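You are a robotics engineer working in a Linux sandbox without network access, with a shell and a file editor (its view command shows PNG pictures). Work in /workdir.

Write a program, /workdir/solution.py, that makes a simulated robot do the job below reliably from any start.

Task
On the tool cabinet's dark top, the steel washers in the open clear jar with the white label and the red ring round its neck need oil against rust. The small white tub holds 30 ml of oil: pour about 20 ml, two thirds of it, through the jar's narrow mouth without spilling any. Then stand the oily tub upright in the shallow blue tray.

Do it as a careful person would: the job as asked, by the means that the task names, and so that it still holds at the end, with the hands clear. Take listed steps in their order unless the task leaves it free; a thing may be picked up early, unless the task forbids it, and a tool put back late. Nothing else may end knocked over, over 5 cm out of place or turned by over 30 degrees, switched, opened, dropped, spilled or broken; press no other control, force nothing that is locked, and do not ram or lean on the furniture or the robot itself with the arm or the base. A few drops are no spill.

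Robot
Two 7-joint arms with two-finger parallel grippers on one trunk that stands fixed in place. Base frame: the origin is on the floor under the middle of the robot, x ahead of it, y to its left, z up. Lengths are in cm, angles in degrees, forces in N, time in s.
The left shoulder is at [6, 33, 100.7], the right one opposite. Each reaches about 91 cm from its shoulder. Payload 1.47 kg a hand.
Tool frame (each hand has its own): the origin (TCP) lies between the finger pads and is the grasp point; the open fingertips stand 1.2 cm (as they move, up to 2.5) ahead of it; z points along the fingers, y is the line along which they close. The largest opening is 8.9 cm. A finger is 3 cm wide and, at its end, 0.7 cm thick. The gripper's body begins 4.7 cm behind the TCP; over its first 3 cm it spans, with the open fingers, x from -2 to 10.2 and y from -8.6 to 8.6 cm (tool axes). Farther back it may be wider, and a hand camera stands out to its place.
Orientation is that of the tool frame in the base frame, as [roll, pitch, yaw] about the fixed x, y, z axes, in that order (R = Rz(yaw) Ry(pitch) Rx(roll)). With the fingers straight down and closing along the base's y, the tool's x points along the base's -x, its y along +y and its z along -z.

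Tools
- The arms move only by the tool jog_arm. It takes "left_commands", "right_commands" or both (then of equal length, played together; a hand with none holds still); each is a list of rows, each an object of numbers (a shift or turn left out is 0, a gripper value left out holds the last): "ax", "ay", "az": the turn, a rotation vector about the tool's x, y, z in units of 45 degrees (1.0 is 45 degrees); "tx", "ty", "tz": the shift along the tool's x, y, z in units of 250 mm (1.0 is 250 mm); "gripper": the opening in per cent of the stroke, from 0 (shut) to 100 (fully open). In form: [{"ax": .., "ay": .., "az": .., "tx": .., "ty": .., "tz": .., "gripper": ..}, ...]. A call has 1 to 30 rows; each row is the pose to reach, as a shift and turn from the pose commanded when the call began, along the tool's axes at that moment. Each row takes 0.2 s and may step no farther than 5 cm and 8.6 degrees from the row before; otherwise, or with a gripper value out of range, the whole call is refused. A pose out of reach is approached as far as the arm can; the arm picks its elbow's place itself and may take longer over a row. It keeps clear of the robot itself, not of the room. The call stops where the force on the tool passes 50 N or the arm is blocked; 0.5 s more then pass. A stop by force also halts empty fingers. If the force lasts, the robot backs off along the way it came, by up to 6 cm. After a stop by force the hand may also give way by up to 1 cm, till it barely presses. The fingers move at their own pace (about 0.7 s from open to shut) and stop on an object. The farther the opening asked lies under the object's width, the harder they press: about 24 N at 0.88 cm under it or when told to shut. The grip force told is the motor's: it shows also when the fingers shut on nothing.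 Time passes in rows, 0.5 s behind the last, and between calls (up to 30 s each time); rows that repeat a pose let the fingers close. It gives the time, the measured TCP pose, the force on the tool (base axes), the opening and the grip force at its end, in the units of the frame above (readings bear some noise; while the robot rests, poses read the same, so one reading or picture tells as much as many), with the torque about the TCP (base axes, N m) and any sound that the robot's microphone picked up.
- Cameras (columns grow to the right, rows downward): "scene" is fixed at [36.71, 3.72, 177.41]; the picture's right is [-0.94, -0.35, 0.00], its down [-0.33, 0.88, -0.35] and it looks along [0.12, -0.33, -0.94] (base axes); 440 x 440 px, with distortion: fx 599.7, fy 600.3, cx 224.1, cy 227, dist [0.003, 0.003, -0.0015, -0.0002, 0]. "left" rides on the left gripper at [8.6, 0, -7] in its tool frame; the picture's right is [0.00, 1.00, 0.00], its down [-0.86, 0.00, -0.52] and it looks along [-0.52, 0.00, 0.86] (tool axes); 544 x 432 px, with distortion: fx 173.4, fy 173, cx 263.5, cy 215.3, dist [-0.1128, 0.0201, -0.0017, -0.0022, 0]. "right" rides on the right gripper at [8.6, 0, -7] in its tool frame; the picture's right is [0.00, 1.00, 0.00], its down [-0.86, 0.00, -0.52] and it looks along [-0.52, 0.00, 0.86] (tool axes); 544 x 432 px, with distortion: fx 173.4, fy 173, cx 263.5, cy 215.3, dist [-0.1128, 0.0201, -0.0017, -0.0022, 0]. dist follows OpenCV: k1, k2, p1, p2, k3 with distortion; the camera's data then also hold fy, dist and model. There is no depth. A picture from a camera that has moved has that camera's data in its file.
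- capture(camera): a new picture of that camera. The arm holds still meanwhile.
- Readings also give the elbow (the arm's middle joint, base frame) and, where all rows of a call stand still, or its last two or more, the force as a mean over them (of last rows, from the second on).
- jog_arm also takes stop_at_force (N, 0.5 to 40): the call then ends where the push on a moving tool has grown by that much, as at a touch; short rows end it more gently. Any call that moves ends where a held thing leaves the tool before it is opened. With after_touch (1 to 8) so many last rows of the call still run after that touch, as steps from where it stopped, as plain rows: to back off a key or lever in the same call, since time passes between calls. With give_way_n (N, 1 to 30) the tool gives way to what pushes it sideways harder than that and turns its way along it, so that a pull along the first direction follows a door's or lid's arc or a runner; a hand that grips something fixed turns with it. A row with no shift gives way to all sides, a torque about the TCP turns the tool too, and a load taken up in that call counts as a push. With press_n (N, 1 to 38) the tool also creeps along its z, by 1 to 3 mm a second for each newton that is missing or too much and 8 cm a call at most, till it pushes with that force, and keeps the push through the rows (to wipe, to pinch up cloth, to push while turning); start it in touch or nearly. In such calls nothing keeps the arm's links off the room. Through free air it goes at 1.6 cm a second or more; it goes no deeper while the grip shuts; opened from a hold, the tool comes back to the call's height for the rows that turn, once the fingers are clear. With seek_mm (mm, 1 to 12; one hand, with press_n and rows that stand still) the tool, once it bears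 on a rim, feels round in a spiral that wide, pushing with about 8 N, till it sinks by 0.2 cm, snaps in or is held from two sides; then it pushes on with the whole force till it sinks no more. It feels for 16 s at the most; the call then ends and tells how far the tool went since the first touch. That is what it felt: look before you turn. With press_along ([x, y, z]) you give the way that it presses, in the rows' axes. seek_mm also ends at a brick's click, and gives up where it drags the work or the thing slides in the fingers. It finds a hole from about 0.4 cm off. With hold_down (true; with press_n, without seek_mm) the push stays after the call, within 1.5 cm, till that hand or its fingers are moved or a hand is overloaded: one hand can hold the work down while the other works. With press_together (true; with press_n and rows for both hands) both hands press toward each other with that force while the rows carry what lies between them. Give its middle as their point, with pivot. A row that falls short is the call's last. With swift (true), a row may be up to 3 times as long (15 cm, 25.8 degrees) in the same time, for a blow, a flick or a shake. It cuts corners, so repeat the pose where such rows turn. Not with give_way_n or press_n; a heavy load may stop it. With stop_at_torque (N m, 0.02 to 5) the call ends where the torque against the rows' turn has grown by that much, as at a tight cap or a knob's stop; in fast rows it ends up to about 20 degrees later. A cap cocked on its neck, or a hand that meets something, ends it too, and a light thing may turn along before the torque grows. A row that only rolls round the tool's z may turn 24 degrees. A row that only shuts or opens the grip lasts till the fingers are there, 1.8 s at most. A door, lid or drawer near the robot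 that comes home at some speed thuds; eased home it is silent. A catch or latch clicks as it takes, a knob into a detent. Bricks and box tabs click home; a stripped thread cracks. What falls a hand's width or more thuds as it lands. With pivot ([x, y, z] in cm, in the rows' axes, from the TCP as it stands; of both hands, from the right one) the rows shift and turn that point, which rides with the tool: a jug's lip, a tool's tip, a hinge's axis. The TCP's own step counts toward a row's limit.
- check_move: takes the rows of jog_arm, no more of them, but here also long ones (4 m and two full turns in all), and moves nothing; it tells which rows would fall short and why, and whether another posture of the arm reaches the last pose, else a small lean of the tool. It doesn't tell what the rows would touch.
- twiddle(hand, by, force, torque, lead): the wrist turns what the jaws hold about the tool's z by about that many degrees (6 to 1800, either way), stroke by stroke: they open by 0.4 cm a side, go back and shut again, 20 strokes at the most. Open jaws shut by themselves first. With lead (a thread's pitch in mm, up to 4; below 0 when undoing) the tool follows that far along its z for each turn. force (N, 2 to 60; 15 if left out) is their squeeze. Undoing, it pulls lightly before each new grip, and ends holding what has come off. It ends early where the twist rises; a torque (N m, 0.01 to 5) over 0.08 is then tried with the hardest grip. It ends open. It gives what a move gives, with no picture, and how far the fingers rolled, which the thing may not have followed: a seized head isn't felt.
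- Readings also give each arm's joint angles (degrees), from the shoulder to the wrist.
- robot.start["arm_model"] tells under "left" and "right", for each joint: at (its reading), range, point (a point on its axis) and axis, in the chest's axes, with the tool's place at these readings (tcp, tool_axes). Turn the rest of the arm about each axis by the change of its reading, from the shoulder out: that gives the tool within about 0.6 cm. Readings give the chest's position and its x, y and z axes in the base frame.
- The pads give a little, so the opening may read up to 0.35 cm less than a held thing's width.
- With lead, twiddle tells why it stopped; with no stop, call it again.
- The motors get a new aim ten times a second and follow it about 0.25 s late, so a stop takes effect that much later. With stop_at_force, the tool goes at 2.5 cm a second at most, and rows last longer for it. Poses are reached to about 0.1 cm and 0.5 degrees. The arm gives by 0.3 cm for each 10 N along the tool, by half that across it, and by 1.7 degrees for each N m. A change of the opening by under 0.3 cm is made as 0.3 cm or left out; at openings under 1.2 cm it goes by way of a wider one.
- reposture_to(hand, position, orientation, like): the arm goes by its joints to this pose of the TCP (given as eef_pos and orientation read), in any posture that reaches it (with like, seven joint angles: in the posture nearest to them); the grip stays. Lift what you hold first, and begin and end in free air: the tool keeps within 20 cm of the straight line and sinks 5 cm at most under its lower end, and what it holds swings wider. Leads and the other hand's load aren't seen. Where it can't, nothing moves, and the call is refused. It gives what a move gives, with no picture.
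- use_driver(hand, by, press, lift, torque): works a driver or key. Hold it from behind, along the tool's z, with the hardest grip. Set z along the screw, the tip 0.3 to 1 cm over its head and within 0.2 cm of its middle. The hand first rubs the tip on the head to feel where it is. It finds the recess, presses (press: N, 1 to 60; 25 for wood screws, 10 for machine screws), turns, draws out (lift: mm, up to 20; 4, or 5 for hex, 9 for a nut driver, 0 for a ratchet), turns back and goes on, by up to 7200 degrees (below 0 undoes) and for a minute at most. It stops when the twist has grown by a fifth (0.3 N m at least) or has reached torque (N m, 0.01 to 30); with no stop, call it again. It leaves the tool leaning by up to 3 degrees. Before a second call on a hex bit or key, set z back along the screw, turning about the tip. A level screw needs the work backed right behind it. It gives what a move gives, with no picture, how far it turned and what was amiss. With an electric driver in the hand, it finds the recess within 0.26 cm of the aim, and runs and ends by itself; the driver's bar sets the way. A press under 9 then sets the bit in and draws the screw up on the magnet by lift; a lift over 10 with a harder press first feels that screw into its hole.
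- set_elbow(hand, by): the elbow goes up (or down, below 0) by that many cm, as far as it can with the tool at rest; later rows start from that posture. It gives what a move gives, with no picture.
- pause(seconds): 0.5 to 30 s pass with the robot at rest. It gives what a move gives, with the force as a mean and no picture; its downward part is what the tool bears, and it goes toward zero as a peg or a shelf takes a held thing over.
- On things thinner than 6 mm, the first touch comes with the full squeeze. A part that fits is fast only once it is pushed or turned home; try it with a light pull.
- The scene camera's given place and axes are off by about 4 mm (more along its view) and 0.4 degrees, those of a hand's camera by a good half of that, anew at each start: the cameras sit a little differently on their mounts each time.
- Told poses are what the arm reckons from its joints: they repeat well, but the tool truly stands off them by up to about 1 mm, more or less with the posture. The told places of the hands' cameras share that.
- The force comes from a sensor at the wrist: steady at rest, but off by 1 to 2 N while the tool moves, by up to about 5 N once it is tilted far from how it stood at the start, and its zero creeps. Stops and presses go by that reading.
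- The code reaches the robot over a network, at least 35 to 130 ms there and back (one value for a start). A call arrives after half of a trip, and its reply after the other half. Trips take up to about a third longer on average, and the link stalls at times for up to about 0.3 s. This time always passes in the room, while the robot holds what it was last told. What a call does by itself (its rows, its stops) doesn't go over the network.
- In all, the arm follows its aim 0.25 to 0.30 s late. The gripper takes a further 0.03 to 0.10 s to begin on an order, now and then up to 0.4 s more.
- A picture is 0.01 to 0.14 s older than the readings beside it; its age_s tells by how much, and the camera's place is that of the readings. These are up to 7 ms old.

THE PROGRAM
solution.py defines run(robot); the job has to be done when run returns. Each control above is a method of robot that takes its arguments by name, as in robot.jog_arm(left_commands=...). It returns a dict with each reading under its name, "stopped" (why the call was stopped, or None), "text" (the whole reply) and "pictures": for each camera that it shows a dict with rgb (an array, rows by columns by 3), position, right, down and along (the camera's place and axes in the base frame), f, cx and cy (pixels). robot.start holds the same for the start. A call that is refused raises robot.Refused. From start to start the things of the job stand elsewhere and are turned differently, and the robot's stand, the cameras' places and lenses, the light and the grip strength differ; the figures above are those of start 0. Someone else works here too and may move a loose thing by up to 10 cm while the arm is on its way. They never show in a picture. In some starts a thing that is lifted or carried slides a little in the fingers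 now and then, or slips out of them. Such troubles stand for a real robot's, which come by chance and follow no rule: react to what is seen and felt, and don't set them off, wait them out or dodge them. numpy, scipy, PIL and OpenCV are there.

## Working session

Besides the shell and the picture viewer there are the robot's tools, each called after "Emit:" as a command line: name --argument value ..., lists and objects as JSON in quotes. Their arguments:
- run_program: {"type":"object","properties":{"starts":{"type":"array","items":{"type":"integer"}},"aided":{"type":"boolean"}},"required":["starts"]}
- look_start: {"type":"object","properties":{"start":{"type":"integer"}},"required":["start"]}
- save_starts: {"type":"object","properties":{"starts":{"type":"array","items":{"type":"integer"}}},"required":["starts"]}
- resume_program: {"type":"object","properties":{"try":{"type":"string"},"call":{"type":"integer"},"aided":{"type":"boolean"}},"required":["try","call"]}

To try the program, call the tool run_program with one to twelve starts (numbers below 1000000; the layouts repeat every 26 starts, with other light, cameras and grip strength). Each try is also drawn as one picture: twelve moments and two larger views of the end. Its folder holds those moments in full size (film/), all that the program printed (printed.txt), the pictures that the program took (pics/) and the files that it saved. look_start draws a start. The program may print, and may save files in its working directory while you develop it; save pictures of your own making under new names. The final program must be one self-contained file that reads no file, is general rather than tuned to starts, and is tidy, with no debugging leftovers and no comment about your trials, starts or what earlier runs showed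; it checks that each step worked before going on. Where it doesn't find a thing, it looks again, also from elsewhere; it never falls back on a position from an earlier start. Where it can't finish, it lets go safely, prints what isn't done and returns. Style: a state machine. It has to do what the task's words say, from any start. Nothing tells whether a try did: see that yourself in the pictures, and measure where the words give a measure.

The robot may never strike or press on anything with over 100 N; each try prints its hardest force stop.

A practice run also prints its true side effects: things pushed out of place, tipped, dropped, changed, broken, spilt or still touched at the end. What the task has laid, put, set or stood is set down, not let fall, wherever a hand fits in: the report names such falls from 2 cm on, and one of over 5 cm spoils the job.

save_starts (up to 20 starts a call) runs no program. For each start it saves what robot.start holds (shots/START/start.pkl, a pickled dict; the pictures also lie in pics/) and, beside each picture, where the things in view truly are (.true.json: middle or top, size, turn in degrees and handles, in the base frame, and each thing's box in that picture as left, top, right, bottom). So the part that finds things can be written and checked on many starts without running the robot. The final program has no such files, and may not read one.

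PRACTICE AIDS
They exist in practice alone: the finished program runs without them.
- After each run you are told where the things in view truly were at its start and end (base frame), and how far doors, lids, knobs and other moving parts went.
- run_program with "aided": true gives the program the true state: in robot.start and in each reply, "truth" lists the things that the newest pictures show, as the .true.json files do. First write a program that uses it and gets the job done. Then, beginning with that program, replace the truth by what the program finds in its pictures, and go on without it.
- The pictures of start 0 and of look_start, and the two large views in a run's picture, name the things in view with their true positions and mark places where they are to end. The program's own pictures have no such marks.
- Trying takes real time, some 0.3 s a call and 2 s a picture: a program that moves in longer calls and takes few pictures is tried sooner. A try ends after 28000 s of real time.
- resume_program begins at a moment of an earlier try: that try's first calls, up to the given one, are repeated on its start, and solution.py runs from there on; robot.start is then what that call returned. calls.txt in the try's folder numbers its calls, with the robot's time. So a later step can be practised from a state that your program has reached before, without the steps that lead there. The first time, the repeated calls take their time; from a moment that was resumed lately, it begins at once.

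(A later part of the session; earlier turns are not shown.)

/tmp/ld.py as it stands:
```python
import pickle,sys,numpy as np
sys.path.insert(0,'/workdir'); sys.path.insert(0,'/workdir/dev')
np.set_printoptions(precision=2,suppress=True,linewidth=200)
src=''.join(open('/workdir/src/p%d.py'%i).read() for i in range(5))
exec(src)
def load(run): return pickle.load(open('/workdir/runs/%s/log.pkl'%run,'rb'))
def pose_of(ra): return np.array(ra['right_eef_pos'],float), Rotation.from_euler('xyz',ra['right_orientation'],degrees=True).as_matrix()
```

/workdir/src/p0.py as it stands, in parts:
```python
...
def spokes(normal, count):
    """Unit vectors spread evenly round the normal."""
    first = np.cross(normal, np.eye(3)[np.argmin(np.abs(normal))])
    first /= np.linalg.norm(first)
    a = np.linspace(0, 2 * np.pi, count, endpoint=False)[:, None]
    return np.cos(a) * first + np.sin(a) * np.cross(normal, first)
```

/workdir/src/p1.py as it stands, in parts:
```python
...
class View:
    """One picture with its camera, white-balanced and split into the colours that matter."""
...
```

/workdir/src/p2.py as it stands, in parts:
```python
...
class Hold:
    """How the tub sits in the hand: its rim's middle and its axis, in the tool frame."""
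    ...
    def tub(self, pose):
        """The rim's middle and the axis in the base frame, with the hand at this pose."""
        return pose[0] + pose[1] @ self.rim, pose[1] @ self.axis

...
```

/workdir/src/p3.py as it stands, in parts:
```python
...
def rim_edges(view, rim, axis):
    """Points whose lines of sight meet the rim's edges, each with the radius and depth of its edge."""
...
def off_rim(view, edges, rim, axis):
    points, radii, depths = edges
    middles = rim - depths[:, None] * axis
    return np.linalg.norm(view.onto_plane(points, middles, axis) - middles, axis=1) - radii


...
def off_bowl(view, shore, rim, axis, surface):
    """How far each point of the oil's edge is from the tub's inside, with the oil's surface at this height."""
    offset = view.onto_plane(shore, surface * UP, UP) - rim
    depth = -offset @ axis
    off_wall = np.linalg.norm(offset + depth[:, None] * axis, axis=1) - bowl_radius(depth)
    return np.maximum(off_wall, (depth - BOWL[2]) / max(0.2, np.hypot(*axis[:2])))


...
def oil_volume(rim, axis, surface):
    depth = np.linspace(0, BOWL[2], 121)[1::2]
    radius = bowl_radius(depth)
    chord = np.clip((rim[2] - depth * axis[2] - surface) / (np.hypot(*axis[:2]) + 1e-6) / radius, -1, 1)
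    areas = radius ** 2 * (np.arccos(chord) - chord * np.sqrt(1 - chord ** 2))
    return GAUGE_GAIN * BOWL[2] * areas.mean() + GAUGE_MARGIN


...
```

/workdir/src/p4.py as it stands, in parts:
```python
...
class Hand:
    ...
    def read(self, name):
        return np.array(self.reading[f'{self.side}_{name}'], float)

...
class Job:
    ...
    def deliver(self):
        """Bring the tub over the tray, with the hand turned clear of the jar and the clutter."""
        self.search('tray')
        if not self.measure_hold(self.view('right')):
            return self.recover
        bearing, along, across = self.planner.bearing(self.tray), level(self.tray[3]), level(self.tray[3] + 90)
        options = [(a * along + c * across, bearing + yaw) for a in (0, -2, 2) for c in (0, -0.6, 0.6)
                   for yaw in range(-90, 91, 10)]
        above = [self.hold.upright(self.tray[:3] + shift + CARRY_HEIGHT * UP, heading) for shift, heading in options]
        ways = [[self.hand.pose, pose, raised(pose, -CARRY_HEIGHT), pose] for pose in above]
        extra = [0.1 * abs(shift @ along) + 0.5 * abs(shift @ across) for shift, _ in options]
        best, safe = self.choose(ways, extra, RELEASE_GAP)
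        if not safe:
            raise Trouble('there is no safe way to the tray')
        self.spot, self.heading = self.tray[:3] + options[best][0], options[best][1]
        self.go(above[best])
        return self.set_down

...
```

```bash
cd /workdir; cat > /tmp/c2.py <<'E'
exec(open('/tmp/ld.py').read())
from scipy.sparse import lil_matrix
D=pickle.load(open('/tmp/hd.pkl','rb')); O=pickle.load(open('/tmp/ho.pkl','rb'))
gap0={}
C=[]
for d,o in zip(D,O):
    gap0.setdefault(d['run'],d['gap']); rim,ax=Hold().tub(d['pose'])
    if d['run'][4:] in('start4','start5','start9','start17','start23','start7','start11') or abs(d['gap']-gap0[d['run']])>.015 or abs(d['tilt']-np.degrees(np.arccos(min(1,ax[2]))))>1.2: continue
    if d['tag'] in('set_down','deliver','c0','carry') or o[5]<.6: continue
    v=View(d['pic']); E=rim_edges(v,o[0],ax); cls=np.searchsorted([3.05,3.3],E[1])
    C.append(dict(v=v,ax=ax,pts=E[0],cls=cls,shore=o[7] if d['tilt']>20 else None,x=np.r_[o[0],0,0,o[8]],true=d['centre']+2.25*ax,V=d['V'],tag=d['tag']))
print(len(C),sum(c['shore'] is not None for c in C))
Q=float(sys.argv[1])
def bowl_radius(depth): u=depth/BOWL[2]; return BOWL[0]+(BOWL[1]-BOWL[0])*u+CURV*u*(1-u)
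def one(c,x,G):
    global BOWL,CURV
    BOWL=G[5:8]; CURV=G[8]*Q; a=c['ax']+x[3:5]@spokes(c['ax'],4)[:2]; a/=np.linalg.norm(a)
    r=off_rim(c['v'],(c['pts'],G[[0,2,3]][c['cls']],np.array([G[1],0,G[4]])[c['cls']]),x[:3],a)
    o=off_bowl(c['v'],c['shore'],x[:3],a,x[5]) if c['shore'] is not None else []
    return np.r_[r,o,np.repeat(x[3:5]*3,8),(x[:3]-c['true'])*.15]
def full(z): return np.concatenate([one(c,z[9+6*k:15+6*k],z[:9]) for k,c in enumerate(C)])
G=np.array([2.95,.5,3.13,3.43,0,3.1,2.42,4.6,0]); z=np.r_[G,np.concatenate([c['x'] for c in C])]
S=lil_matrix((len(full(z)),len(z))); i=0
for k,c in enumerate(C):
    m=len(one(c,c['x'],G)); S[i:i+m,:9]=1; S[i:i+m,9+6*k:15+6*k]=1; i+=m
r=optimize.least_squares(full,z,jac_sparsity=S,loss='soft_l1',f_scale=.04,x_scale='jac',max_nfev=100); z=r.x
print(z[:9].round(3).tolist(),r.cost)
GAUGE_GAIN,GAUGE_MARGIN=1,0
A=[]
for k,c in enumerate(C):
    x=z[9+6*k:15+6*k]; one(c,x,z[:9]); a=c['ax']+x[3:5]@spokes(c['ax'],4)[:2]; a/=np.linalg.norm(a)
    if c['shore'] is not None: A.append((c['V'],oil_volume(x[:3],a,x[5]),np.degrees(np.arccos(a[2])-np.arccos(c['ax'][2]))))
A=np.array(A); f=A[:,0]>29; print('full',A[f].mean(0),A[f].std(0),'low',A[~f,1:].mean(0)); ok=np.isfinite(A[:,0]); print(np.polyfit(A[ok,1],A[ok,0],1))
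E
OMP_NUM_THREADS=1 python /tmp/c2.py 0 & OMP_NUM_THREADS=1 python /tmp/c2.py 1; wait
```

```text
65 39
[0.578, -0.089, 0.667, 0.679, -0.157, 0.42, 0.368, 0.186, 0.0] 4.913455667324162
full [29.3   0.06 -0.03] [0.   0.   0.03] low [0.03 0.05]
[552.49  -3.42]
65 39
[0.645, -0.098, 0.744, 0.758, -0.173, 0.457, 0.39, 0.174, 0.007] 4.893775645160394
full [29.3   0.07 -0.01] [0.   0.   0.04] low [0.03 0.04]
[491.8  -4. ]
```

```bash
cd /workdir; sed -i 's/^def full(z): return np.concatenate(\[one(c,z\[9+6\*k:15+6\*k\],z\[:9\]) for k,c in enumerate(C)\])/def full(z):\n    z=z.copy(); z[2]=3.13\n    return np.concatenate([one(c,z[9+6*k:15+6*k],z[:9]) for k,c in enumerate(C)])/' /tmp/c2.py; cat >> /tmp/c2.py <<'E'
print('err',np.mean([(z[9+6*k:12+6*k]-c['true'])@c['ax'] for k,c in enumerate(C)]))
E
OMP_NUM_THREADS=1 python /tmp/c2.py 0 > /tmp/o0 & OMP_NUM_THREADS=1 python /tmp/c2.py 1; wait; cat /tmp/o0
```

```text
65 39
[2.681, -0.505, 3.13, 3.181, -0.746, 2.097, 1.725, 1.134, 0.053] 7.908562743965237
full [29.3   7.82 -0.06] [0.   0.24 0.21] low [3.36 0.24]
[ 3.9  -1.33]
err 0.03657072218397585
65 39
[2.683, -0.497, 3.13, 3.183, -0.74, 2.202, 1.842, 1.456, 0.0] 8.053537508607695
full [29.3   9.97 -0.19] [0.   0.26 0.17] low [4.   0.25]
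[2.93 0.02]
err 0.037285300289651886
```

```bash
cd /workdir; cat build.sh; wc -l src/*; cat src/p0.py src/p1.py
```

```text
cd /workdir/src; cat p0.py p1.py p2.py p3.py p4.py "$@" > ../solution.py; python -m py_compile ../solution.py
   29 src/dev_cal.py
   28 src/dev_tail.py
   54 src/p0.py
  219 src/p1.py
  156 src/p2.py
  143 src/p3.py
  418 src/p4.py
 1047 total
"""Pour two thirds of the oil from the white tub into the washer jar, then stand the tub in the blue tray.

The right arm does the job; the left one is only moved out of the way.
Lengths are in cm, angles in degrees, volumes in ml, places in the base frame.
"""
import cv2
import numpy as np
from scipy import ndimage, optimize
from scipy.spatial.transform import Rotation

UP = np.array([0.0, 0.0, 1.0])

# Sizes of the things.
TOP = 85.0                      # height of the cabinet
WALL_GAP = 7.0                  # room between the cabinet's right edge and the wall
TUB_RADIUS, TUB_HEIGHT = 3.5, 4.5
JAR_RADIUS, JAR_HEIGHT = 3.0, 9.3
RING_RADIUS, RING_HEIGHT = 2.33, 7.8
TRAY_SIZE, TRAY_HEIGHT = (15.0, 11.0), 1.8


# ---------------------------------------------------------------- geometry

def level(azimuth):
    """The horizontal unit vector with this azimuth."""
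    a = np.radians(azimuth)
    return np.stack([np.cos(a), np.sin(a), np.zeros_like(a)], -1)


def turn(axis, angle):
    return Rotation.from_rotvec(np.asarray(axis) * np.radians(angle)).as_matrix()


def tool_axes(heading, lean):
    """Fingers lean from straight down toward the heading, with the camera ahead and above."""
    return turn(UP, heading) @ turn([0, 1, 0], -lean) @ np.diag([1.0, -1.0, -1.0])


def azimuth_of(vector):
    return float(np.degrees(np.arctan2(vector[1], vector[0])))


def apart(a, b):
    """Horizontal distance."""
    return float(np.hypot(a[0] - b[0], a[1] - b[1]))


def spokes(normal, count):
    """Unit vectors spread evenly round the normal."""
    first = np.cross(normal, np.eye(3)[np.argmin(np.abs(normal))])
    first /= np.linalg.norm(first)
    a = np.linspace(0, 2 * np.pi, count, endpoint=False)[:, None]
    return np.cos(a) * first + np.sin(a) * np.cross(normal, first)


# ---------------------------------------------------------------- seeing

class View:
    """One picture with its camera, white-balanced and split into the colours that matter."""

    def __init__(self, picture):
        self.place = np.array(picture['position'], float)
        u, _, v = np.linalg.svd(np.column_stack([picture['right'], picture['down'], picture['along']]))
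        self.axes = u @ v
        self.focal = np.array([picture['f'], picture.get('fy', picture['f'])], float)
        self.middle = np.array([picture['cx'], picture['cy']], float)
        self.dist = np.array(picture.get('dist', np.zeros(5)), float)
        rgb = picture['rgb'].astype(np.float32)
        high, low = rgb.max(2), rgb.min(2)
        neutral = rgb[(high < 240) & (low > 25) & (high - low < 0.25 * high)]
        if len(neutral) > 500:
            rgb = rgb / np.median(neutral / neutral.mean(1, keepdims=True), 0)
        r, g, b = np.moveaxis(rgb, 2, 0)
        self.grey = rgb.mean(2)
        self.bright = rgb.max(2)
        self.red = (r - g - np.abs(g - b)) / (r + 30)
        self.blue = (b - np.maximum(r, 2 * g - b)) / (b + 20)
        self.yellow = (np.minimum(r, g) - b) / (g + 10)
        self.olive = (2 * g - r - b) / (self.grey + 10)

    def pixels(self, points):
        """Where the points show in the picture; far outside it if the camera does not face them."""
        q = (np.asarray(points, float) - self.place) @ self.axes
        depth = np.maximum(q[..., 2], 1e-3)
        x, y = q[..., 0] / depth, q[..., 1] / depth
        k1, k2, p1, p2, k3 = self.dist
        r2 = x * x + y * y
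        gain = 1 + r2 * (k1 + r2 * (k2 + r2 * k3))
        bent = np.stack([x * gain + 2 * p1 * x * y + p2 * (r2 + 2 * x * x),
                         y * gain + p1 * (r2 + 2 * y * y) + 2 * p2 * x * y], -1)
        return np.where((r2 < 5)[..., None], bent * self.focal + self.middle, -100.0)

    def sample(self, image, points, outside=0.0):
        uv = self.pixels(points)
        return ndimage.map_coordinates(image, [uv[..., 1], uv[..., 0]], order=1, cval=outside)

    def onto_plane(self, points, origin, normal):
        """Slide the points along their lines of sight onto a plane."""
        rays = points - self.place
        return self.place + rays * ((origin - self.place) @ normal / (rays @ normal))[..., None]


class Grid:
    """A horizontal raster over the space in front of the robot."""

    def __init__(self, step, x=(35.0, 105.0), y=(-62.0, 32.0)):
        self.step = step
        self.xy = np.stack(np.meshgrid(np.arange(*x, step), np.arange(*y, step), indexing='ij'), -1)

    def at(self, z):
        return np.dstack([self.xy, np.full(self.xy.shape[:2], z)])

    def round_each(self, image, radius, count=16):
        """For every cell, the image's values on a circle round it."""
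        return np.stack([cv2.warpAffine(image, np.array([[1, 0, dy], [0, 1, dx]]), image.shape[::-1],
                                        flags=cv2.INTER_LINEAR | cv2.WARP_INVERSE_MAP)
                         for dx, dy, _ in spokes(UP, count) * radius / self.step])

    def peak(self, score, z):
        cell = np.unravel_index(np.argmax(score), score.shape)
        return np.r_[self.xy[cell], z], float(score[cell])


FINE, COARSE = Grid(0.3), Grid(1.0)


def ring_score(view):
    """High where a thin red circle of the ring's size lies at the ring's height; a red disc scores nothing."""
    red = np.clip(view.sample(view.red, FINE.at(TOP + RING_HEIGHT)), 0, 0.3)
    band = np.percentile(FINE.round_each(ndimage.maximum_filter(red, 2), RING_RADIUS), 25, axis=0)
    return band - FINE.round_each(red, 1.0, 8).mean(0) - FINE.round_each(red, 3.5, 8).mean(0)


def tub_score(view):
    """High where a bright colourless rim of the tub's size stands out round something yellow."""
    points = FINE.at(TOP + TUB_HEIGHT)
    grey = np.log(view.sample(view.grey, points) + 10)
    yellow = np.clip(view.sample(view.yellow, points), 0, 0.4)
    rim = np.median(FINE.round_each(grey, TUB_RADIUS - 0.3) - FINE.round_each(grey, TUB_RADIUS + 0.7), axis=0)
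    oil = ndimage.uniform_filter(yellow, 11) - np.median(FINE.round_each(yellow, TUB_RADIUS), axis=0)
    return np.clip(rim, 0, 1) * np.clip(oil / 0.1, 0, 1)


def slope_along(values, steps, blur):
    """The slope of each row of values, smoothed over about `blur` cm."""
    return np.gradient(ndimage.gaussian_filter1d(values, blur / (steps[1] - steps[0]), axis=1), steps, axis=1)


def fit_circle(view, centre, normal, radius, find_offsets, spans):
    """Fit the place of a circle of known size; gives it and the share of its length that agrees."""
    out = spokes(normal, 60)
    share = 0.0
    for span in spans:
        steps = np.linspace(-span, span, 41)
        offsets, good = find_offsets(centre + out[:, None] * (radius + steps)[:, None], steps)
        if good.sum() < 20:
            return centre, 0.0
        seen = (centre + out * (radius + offsets)[:, None])[good]

        def misfit(c):
            return np.linalg.norm(view.onto_plane(seen, c, normal) - c, axis=1) - radius

        centre = optimize.least_squares(misfit, centre, loss='cauchy', f_scale=span / 8).x
        share = np.sum(np.abs(misfit(centre)) < 0.12) / len(out)
    return centre, share


def fit_ring(view, guess):
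    def middle_of_red(points, steps):
        red = view.sample(view.red, points)
        peak = red.max(1, keepdims=True)
        weight = np.clip(red - 0.4 * peak, 0, None) + 1e-9
        return weight @ steps / weight.sum(1), peak[:, 0] > max(0.06, 0.4 * np.percentile(peak, 75))

    return fit_circle(view, guess, UP, RING_RADIUS, middle_of_red, (1.0, 0.7, 0.7))


def fit_rim(view, guess, axis, spans=(0.9, 0.45, 0.3)):
    def outer_edge(points, steps):
        grey = view.sample(view.grey, points)
        fall = -np.gradient(ndimage.gaussian_filter1d(grey, 0.05 / (steps[1] - steps[0]), axis=1), steps, axis=1)
        fall /= grey.max(1, keepdims=True) + 10
        return steps[fall.argmax(1)], fall.max(1) > 0.5

    return fit_circle(view, guess, axis, TUB_RADIUS, outer_edge, spans)


def find_circle(view, score, least, height, fit):
    """The foot of the thing whose circle, at this height over the top, best bears out a peak of the score."""
    best, best_share = None, 0.65
    for _ in range(4):
        guess, strength = FINE.peak(score, TOP + height)
        if strength < least:
            break
        score = np.where(np.linalg.norm(FINE.xy - guess[:2], axis=2) < 4, 0, score)
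        centre, share = fit(guess)
        if share > best_share and abs(centre[2] - guess[2]) < 0.5 + 0.05 * (view.place[2] - guess[2]):
            best, best_share = view.onto_plane(centre, guess, UP) - height * UP, share
    return best


def find_jar(view):
    return find_circle(view, ring_score(view), 0.05, RING_HEIGHT, lambda guess: fit_ring(view, guess))


def find_tub(view):
    return find_circle(view, tub_score(view), 0.25, TUB_HEIGHT, lambda guess: fit_rim(view, guess, UP))


def find_tray(view):
    """The middle and the long side's azimuth of a blue rectangle of the tray's size, or None."""
    blue = view.sample(view.blue, FINE.at(TOP + TRAY_HEIGHT - 0.5)) > 0.25
    labels, count = ndimage.label(ndimage.binary_opening(blue))
    if not count:
        return None
    largest = FINE.xy[labels == 1 + np.argmax(np.bincount(labels.ravel())[1:])]
    middle, size, angle = cv2.minAreaRect(largest.astype(np.float32))
    excess = np.sort(size)[::-1] - TRAY_SIZE
    if excess.min() < -1.0 or excess.max() > 3.0:
        return None
    return np.r_[middle, TOP, angle if size[0] > size[1] else angle + 90]


def bare_top(view, seeds):
    """Mask of the dark top: the smooth, colourless, darkish stretch of the picture that holds the seeds."""
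    soft = np.log(cv2.GaussianBlur(view.grey, (0, 0), 1.2) + 12)
    shades = view.sample(soft, seeds, np.nan)
    if np.isfinite(shades).sum() < 20:
        return np.zeros(soft.shape, bool)
    shade = np.nanpercentile(shades, 35)
    tint = cv2.GaussianBlur(view.bright / (view.grey + 12), (0, 0), 1.2)
    uv = np.round(view.pixels(seeds[shades < shade + 0.2])).astype(int)
    slope = np.hypot(*np.gradient(soft))
    grain = np.clip(2.5 * np.median(slope[uv[:, 1], uv[:, 0]]), 0.04, 0.055)
    plain = (slope < grain) & (soft < shade + 0.9) & (tint < 1.0)
    labels, _ = ndimage.label(ndimage.binary_opening(plain, np.ones((3, 3))))
    hits = np.bincount(labels[uv[:, 1], uv[:, 0]])
    return ndimage.binary_closing(np.isin(labels, 1 + np.flatnonzero(hits[1:] >= 0.15 * len(uv))), np.ones((4, 4)))


class Room:
    """What the hand must keep off: the wall, and whatever hides the top in all views."""

    LAYERS = 36

    def __init__(self, views, tub, jar):
        cells = COARSE.at(TOP)
        space = cells[:, :, None] + np.arange(self.LAYERS)[:, None] * UP
        free = np.zeros(space.shape[:3], bool)
        seeds = np.concatenate([thing + spokes(UP, 24) * r for thing in (tub, jar) for r in (6, 9, 12)])
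        edges = []
        for view in views:
            top = bare_top(view, seeds)
            seen = COARSE.xy[view.sample(top.astype(float), cells) > 0.5]
            if len(seen) > 300:
                edges.append(np.percentile(seen, 0.5, axis=0) - 1.5)
            free |= view.sample((top | (view.blue > 0.25)).astype(float), space) > 0.5
        corner = np.minimum(tub, jar)[:2] - 4.0
        front, right = np.minimum(np.median(edges, axis=0), corner) if edges else corner
        self.wall = right - WALL_GAP
        standing = ~free & (np.cumsum(free, 2) <= 0.25 * np.arange(self.LAYERS))
        standing &= ((cells[..., 0] > front + 3) & (cells[..., 1] > right + 3))[..., None]
        for thing in (tub, jar):
            standing[np.linalg.norm(COARSE.xy - thing[:2], axis=2) < 6.5] = False
        standing = ndimage.binary_opening(standing, np.ones((3, 3, 2)))
        self.front, self.standing = front, standing
        self.edges = edges
        self.distance = ndimage.distance_transform_edt(~standing) - 0.5

    def clearance(self, points):
        index = np.moveaxis(points - COARSE.at(TOP)[0, 0], -1, 0)
        return ndimage.map_coordinates(self.distance, index, order=1, cval=50.0)
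```

```bash
cd /workdir; cat src/p2.py src/p3.py
```

```text
# ---------------------------------------------------------------- planning

GRIP_LEAN = 45.0                # the hand's lean while the tub is upright; the camera then looks into the tub
GRIP_HEIGHT = 3.8               # of the TCP over the tub's foot
CARRY_HEIGHT = JAR_HEIGHT + 2.7  # of the tub's foot over the top
AIM_TILT, FULL_TILT = 33.0, 70.0
MAST = np.array([-9.0, 0.0])    # the robot's own post, behind the shoulders


def between(start, end, shares):
    """Poses on the straight way from one pose (place, axes) to another."""
    shares = np.asarray(shares)[:, None]
    swing = Rotation.from_matrix(start[1].T @ end[1]).as_rotvec()
    return list(zip(start[0] + shares * (end[0] - start[0]),
                    start[1] @ Rotation.from_rotvec(shares * swing).as_matrix()))


def raised(pose, height):
    return pose[0] + height * UP, pose[1]


class Hold:
    """How the tub sits in the hand: its rim's middle and its axis, in the tool frame."""

    def __init__(self, rim=None, axis=None):
        self.axis = tool_axes(0, GRIP_LEAN).T @ UP if axis is None else axis
        self.rim = self.axis * (TUB_HEIGHT - GRIP_HEIGHT) if rim is None else rim

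    def tub(self, pose):
        """The rim's middle and the axis in the base frame, with the hand at this pose."""
        return pose[0] + pose[1] @ self.rim, pose[1] @ self.axis

    def frame(self, side):
        """The tub's axes in the tool frame; the first points `side` degrees left of the hand's heading."""
        ahead = np.cross(self.axis, [0.0, 1.0, 0.0])
        out = turn(self.axis, side) @ ahead / np.linalg.norm(ahead)
        return np.column_stack([out, np.cross(self.axis, out), self.axis])

    def upright(self, foot, heading):
        """The hand's pose that has the tub standing upright on this point."""
        axes = turn(UP, heading) @ self.frame(0).T
        return foot + TUB_HEIGHT * UP - axes @ self.rim, axes

    def tilted(self, lip, azimuth, side, tilt):
        """The hand's pose that has the tub tilted toward the azimuth, its lowest rim point at `lip`."""
        frame = self.frame(side)
        axes = turn(UP, azimuth) @ turn([0, 1, 0], tilt) @ frame.T
        return lip - axes @ (self.rim + TUB_RADIUS * frame[:, 0]), axes


class Pour:
    """One way of bringing the tub's lip over the jar's mouth."""

    SHORT = 0.2                 # the lip stays this far short of the mouth's middle, as the oil runs on a little

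    def __init__(self, azimuth, side, heading):
        self.azimuth, self.side, self.heading = azimuth, side, heading

    def standby(self, hold, jar):
        return hold.upright(jar - level(self.azimuth) * (TUB_RADIUS + 5.0) + CARRY_HEIGHT * UP, self.heading)

    def pose(self, hold, jar, tilt):
        """The lip is as low as the tub's wall allows over the near edge of the mouth."""
        height = max(2.4, 0.8 + 2.2 / np.tan(np.radians(tilt)))
        lip = jar + (JAR_HEIGHT + height) * UP - self.SHORT * level(self.azimuth)
        return hold.tilted(lip, self.azimuth, self.side, tilt)


def hand_spheres(gap):
    """Spheres (x, y, z, radius) in the tool frame that enclose the hand at this opening."""
    half, ahead = gap / 2, 0.65 * (8.9 - gap)
    finger = [(x, half + y, ahead + z, r) for x in (-1.0, 1.0) for y, z, r in
              ((0.4, 0.8, 0.55), (0.5, -0.8, 0.65), (1.0, -2.4, 0.85), (1.9, -3.7, 0.95), (2.7, -4.9, 1.0))]
    finger += [(x, half + 2.8, ahead - 6.5, 1.3) for x in (-0.7, 0.7)]
    side = finger + [(0, 3.2, -6.9, 2.3), (0, 1.8, -9.5, 3.9)]
    middle = [(0, 0, -6.9, 2.3), (8.6, 0, -8.0, 2.9), (0, 0, -14, 4.3), (0, 0, -20, 4.3), (0, 0, -26, 4.3)]
    return np.array(side + [(x, -y, z, r) for x, y, z, r in side] + middle)


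class Planner:
    """Tries many ways through on a model of the right arm and rates them by reach and clearance."""

    def __init__(self, start):
        model, chest = start['arm_model']['right'], np.array(start['chest position'])
        self.rest, self.limits = np.array(model['at']), np.array(model['range'])
        self.points = np.array(model['point']) + chest
        self.hinges = np.array(model['axis']) / np.linalg.norm(model['axis'], axis=1, keepdims=True)
        self.tcp = np.array(model['tcp']) + chest
        self.axes = Rotation.from_matrix(np.array(model['tool_axes']).T).as_matrix()

    def bearing(self, place):
        """The azimuth of a place as seen from the shoulder."""
        return azimuth_of(place[:2] - self.points[0, :2])

    def forward(self, joints):
        spin, shift = np.tile(np.eye(3), (len(joints), 1, 1)), np.zeros((len(joints), 3))
        points, hinges = [], []
        for k, (point, hinge) in enumerate(zip(self.points, self.hinges)):
            points.append(spin @ point + shift)
            hinges.append(spin @ hinge)
            spin = spin @ turn(hinge, joints[:, k:k + 1] - self.rest[k])
            shift = points[-1] - spin @ point
        return spin @ self.tcp + shift, spin @ self.axes, np.stack(points, 1), np.stack(hinges, 1)

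    def track(self, joints, place, axes):
        """The least change of the joints that reaches the poses, as the arm itself would choose it."""
        for _ in range(3):
            tcp, now, points, hinges = self.forward(joints)
            swing = Rotation.from_matrix(axes @ now.transpose(0, 2, 1)).as_rotvec()
            error = np.hstack([place - tcp, 20 * swing])[..., None]
            jacobian = np.concatenate([np.cross(hinges, tcp[:, None] - points), 20 * hinges], 2)
            square = jacobian.transpose(0, 2, 1) @ jacobian + 0.3 * np.eye(6)
            joints = joints + np.clip(np.degrees(jacobian @ np.linalg.solve(square, error))[..., 0], -15, 15)
        return joints

    def margins(self, joints, place, spheres, room, jar):
        """For each way, by how much it keeps each kind of trouble away at this moment."""
        tcp, axes, points, hinges = self.forward(joints)
        centres, radii = tcp[:, None] + spheres[:, :3] @ axes.transpose(0, 2, 1), spheres[:, 3]
        arm = np.stack([points[:, 3] - 8.5 * hinges[:, 3], points[:, 3], points[:, 5] - 17 * hinges[:, 4],
                        points[:, 5] - 5.5 * hinges[:, 5], points[:, 5]], 1)
        wall = np.minimum((arm[..., 1] - [5.3, 5.5, 4.8, 4.5, 4.5]).min(1), (centres[..., 1] - radii).min(1))
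        beside = np.linalg.norm(centres[..., :2] - jar[:2], axis=2) - JAR_RADIUS
        above = centres[..., 2] - TOP - JAR_HEIGHT
        to_jar = np.where((beside > 0) & (above > 0), np.hypot(beside, above), np.maximum(beside, above))
        return dict(wall=wall - room.wall,
                    clutter=(room.clearance(centres) - radii).min(1),
                    jar=(to_jar - radii).min(1),
                    mast=np.linalg.norm(points[:, 2:4, :2] - MAST, axis=2).min(1) - 9.0,
                    elbow=joints[:, 3] - 23.0,
                    limits=np.minimum(joints - self.limits[:, 0], self.limits[:, 1] - joints).min(1),
                    reach=1.0 - np.linalg.norm(tcp - place, axis=1))

    def choose(self, joints, ways, extra, spheres, room, jar):
        """The index of the best way (each a list of poses) and whether it is safe."""
        wanted = dict(wall=(3.5, 3.0), clutter=(4.0, 1.0), jar=(2.0, 3.0), mast=(4.0, 2.0), elbow=(32.0, 4.0),
                      limits=(15.0, 3.0), reach=(0.8, 10.0))
        shares = np.linspace(0, 1, 11)[1:]
        poses = [[pose for a, b in zip(way, way[1:]) for pose in between(a, b, shares)] for way in ways]
        joints = np.broadcast_to(np.asarray(joints, float), (len(ways), 7))
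        least, travel = {}, np.zeros(len(ways))
        for moment in zip(*poses):
            place, axes = map(np.array, zip(*moment))
            before, joints = joints, self.track(joints, place, axes)
            travel += np.linalg.norm(joints - before, axis=1)
            for kind, margin in self.margins(joints, place, spheres, room, jar).items():
                least[kind] = np.minimum(least.get(kind, np.inf), margin)
        cost = travel / 400 + np.asarray(extra)
        for kind, (margin, weight) in wanted.items():
            cost += weight * np.clip(1 - least[kind] / margin, 0, 3) ** 2
        safe = np.all([least[kind] > 0 for kind in wanted], axis=0)
        best = int(np.argmin(cost + 100 * ~safe))
        self.report = {k: round(float(v[best]), 1) for k, v in least.items()}, round(cost[best], 2), joints[best]
        return best, bool(safe[best])


# ---------------------------------------------------------------- the held tub

# The rim shows three circular edges. For each: its radius, its depth under the top, and whether the picture
# gets lighter (1), darker (-1) or either (0) outward across it, on the far and on the near side.
RIM_EDGES = (2.95, 0.5, 0, -1), (3.13, 0.0, 1, 1), (3.43, 0.0, 0, 0)
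BOWL = 3.1, 2.42, 4.6               # the tub's inside: its radius at the top and at the floor, and its depth
GAUGE_GAIN, GAUGE_MARGIN = 1.04, 1.9  # the oil's thin margin shows no colour


def rim_probes(view, axis):
    """For points along the rim's edges, clear of the fingers: the way outward, radius, depth and sense."""
    out = spokes(axis, 60)
    near = out @ view.axes[:, 1]
    out, near = out[np.abs(near) > 0.2], near[np.abs(near) > 0.2]
    rows = [(radius, depth, near_sense if side > 0 else far_sense)
            for radius, depth, far_sense, near_sense in RIM_EDGES for side in near]
    return np.tile(out, (len(RIM_EDGES), 1)), *np.transpose(rows)


def likeliest_rim(view, guess, axis):
    """The place within about 2 cm of the guess where the picture best shows the rim's edges, and how well."""
    step, reach, half = 0.06, 25, 100
    plane, offsets = spokes(axis, 4)[:2], np.arange(-half, half + 1)
    cells = np.stack(np.meshgrid(offsets, offsets, indexing='ij'), -1)
    grey = np.log(view.sample(view.grey, guess + step * cells @ plane) + 10)
    change = np.stack(np.gradient(ndimage.gaussian_filter(grey, 1.0), step), -1)
    change /= np.linalg.norm(change, axis=2, keepdims=True) + 0.4
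    outs, radii, depths, senses = rim_probes(view, axis)
    edges = view.onto_plane(guess + outs * radii[:, None] - axis * depths[:, None], guess, axis) - guess
    scales, size = np.arange(0.78, 1.2, 0.012), 2 * reach + 1
    score = np.zeros((len(scales), size, size))
    for edge, out, sense in zip(edges @ plane.T, outs @ plane.T, senses):
        rise = change @ out
        match = sense * rise if sense else 0.7 * np.abs(rise)
        for k, (i, j) in enumerate(np.round(half - reach + np.outer(scales, edge) / step).astype(int)):
            score[k] += match[i:i + size, j:j + size]
    k, *cell = np.unravel_index(score.argmax(), score.shape)
    place = guess + step * (np.array(cell) - reach) @ plane
    return view.place + (place - view.place) / scales[k], score.max() / len(edges)


def rim_edges(view, rim, axis):
    """Points whose lines of sight meet the rim's edges, each with the radius and depth of its edge."""
    outs, radii, depths, senses = rim_probes(view, axis)
    steps = np.linspace(-0.15, 0.15, 31)
    points = rim + outs[:, None] * (radii[:, None] + steps)[..., None] - axis * depths[:, None, None]
    rise = slope_along(np.log(view.sample(view.grey, points) + 10), steps, 0.04)
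    match = np.where(senses[:, None] == 0, np.abs(rise), senses[:, None] * rise)
    best = match.argmax(1)
    good = (match.max(1) > 0.4) & (best > 0) & (best < len(steps) - 1)
    return points[good, best[good]], radii[good], depths[good]


def off_rim(view, edges, rim, axis):
    points, radii, depths = edges
    middles = rim - depths[:, None] * axis
    return np.linalg.norm(view.onto_plane(points, middles, axis) - middles, axis=1) - radii


def oil_edge(view, rim, axis):
    """Points whose lines of sight meet the edge of the oil; None if no oil shows."""
    out, radii = spokes(axis, 60), np.arange(0.0, 2.9, 0.03)
    opening = rim + out[:, None] * radii[:, None]
    olive = view.sample(view.olive, opening)
    wall, oil = np.median(olive[:, -5:]), np.percentile(olive, 85)
    if oil - wall < 0.08:
        return None
    middle = np.average(opening.reshape(-1, 3), axis=0, weights=((olive > (wall + oil) / 2) * radii).ravel())
    radii = np.arange(0.3, 3.1, 0.02)
    rays = middle + out[:, None] * radii[:, None]
    inside = np.linalg.norm(rays - rim, axis=2) < 3.0
    rough = np.cumsum((view.sample(view.olive, rays) - wall - 0.35 * (oil - wall)) * inside, 1).argmax(1)
    colour = ndimage.gaussian_filter1d(view.sample((view.olive - wall) * (view.grey + 10), rays), 0.5, 0, mode='wrap')
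    fall = -slope_along(colour, radii, 0.07) * inside * (np.abs(radii - radii[rough, None]) < 0.3)
    return middle + out * radii[fall.argmax(1), None]


def off_bowl(view, shore, rim, axis, surface):
    """How far each point of the oil's edge is from the tub's inside, with the oil's surface at this height."""
    offset = view.onto_plane(shore, surface * UP, UP) - rim
    depth = -offset @ axis
    off_wall = np.linalg.norm(offset + depth[:, None] * axis, axis=1) - bowl_radius(depth)
    return np.maximum(off_wall, (depth - BOWL[2]) / max(0.2, np.hypot(*axis[:2])))


def bowl_radius(depth):
    return BOWL[0] + (BOWL[1] - BOWL[0]) * depth / BOWL[2]


def oil_volume(rim, axis, surface):
    depth = np.linspace(0, BOWL[2], 121)[1::2]
    radius = bowl_radius(depth)
    chord = np.clip((rim[2] - depth * axis[2] - surface) / (np.hypot(*axis[:2]) + 1e-6) / radius, -1, 1)
    areas = radius ** 2 * (np.arccos(chord) - chord * np.sqrt(1 - chord ** 2))
    return GAUGE_GAIN * BOWL[2] * areas.mean() + GAUGE_MARGIN


def sight_tub(view, guess, axis):
    """The held tub's rim, its axis and the volume of oil in it (None if that does not show); None if no tub shows."""
    sideways = spokes(axis, 4)

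    def leaning(lean):
        direction = axis + lean @ sideways[:2]
        return direction / np.linalg.norm(direction)

    def misfit(x):
        normal = leaning(x[3:5])
        oil = [] if shore is None else off_bowl(view, shore, x[:3], normal, x[5])
        return np.r_[off_rim(view, edges, x[:3], normal), 0.3 * x[3:5], oil]

    leans = 0.18 * np.array([[0, 0], [1, 0], [-1, 0], [0, 1], [0, -1]])
    (rim, score), lean = max(((likeliest_rim(view, guess, leaning(lean)), lean) for lean in leans), key=lambda t: t[0][1])
    x = np.r_[rim, lean, rim[2] - 3.0]
    for loss in ('soft_l1', 'soft_l1', 'cauchy'):
        edges, shore = rim_edges(view, x[:3], leaning(x[3:5])), oil_edge(view, x[:3], leaning(x[3:5]))
        x = optimize.least_squares(misfit, x, loss=loss, f_scale=0.04).x
    rim, axis = x[:3], leaning(x[3:5])
    n = np.sum(np.abs(off_rim(view, edges, rim, axis)) < 0.07)
    fr = 0 if shore is None else np.mean(np.abs(off_bowl(view, shore, rim, axis, x[5])) < 0.12)
    return rim, axis, oil_volume(rim, axis, x[5]), score, n, fr, edges, shore, x[5]


def tray_in_place(view, tray, pose, hold):
    """Whether the blue that shows round the held tub and the hand agrees with the tray's known place."""
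    points = FINE.at(TOP + TRAY_HEIGHT - 0.5)
    offset = np.abs((points - tray[:3]) @ turn(UP, tray[3]))[..., :2] - np.array(TRAY_SIZE) / 2
    outside = offset.max(2)
    points, outside = points[outside < 10], outside[outside < 10]
    rim, axis = hold.tub(pose)
    in_sight = np.linalg.norm(view.onto_plane(points, rim, axis) - rim, axis=1) > TUB_RADIUS + 0.3
    rays = (points - view.place) / np.linalg.norm(points - view.place, axis=1, keepdims=True)
    for *centre, radius in hand_spheres(2 * TUB_RADIUS):
        toward = pose[0] + pose[1] @ centre - view.place
        if np.linalg.norm(toward) > radius + 2:
            in_sight &= (np.linalg.norm(np.cross(rays, toward), axis=1) > radius + 0.4) | (rays @ toward < 0)
    blue = view.sample(view.blue, points) > 0.2
    cell = FINE.step ** 2
    stray = np.sum(blue & (outside > 1.5) & (view.sample(view.blue, points) > 0.3)) * cell
    bare = np.sum(~blue & in_sight & (outside < -1.0)) * cell
    print('tray', round(stray, 1), round(bare, 1), round(np.sum(in_sight & (outside < -1.0)) * cell, 1))
    return stray < 4 and bare < 8
```

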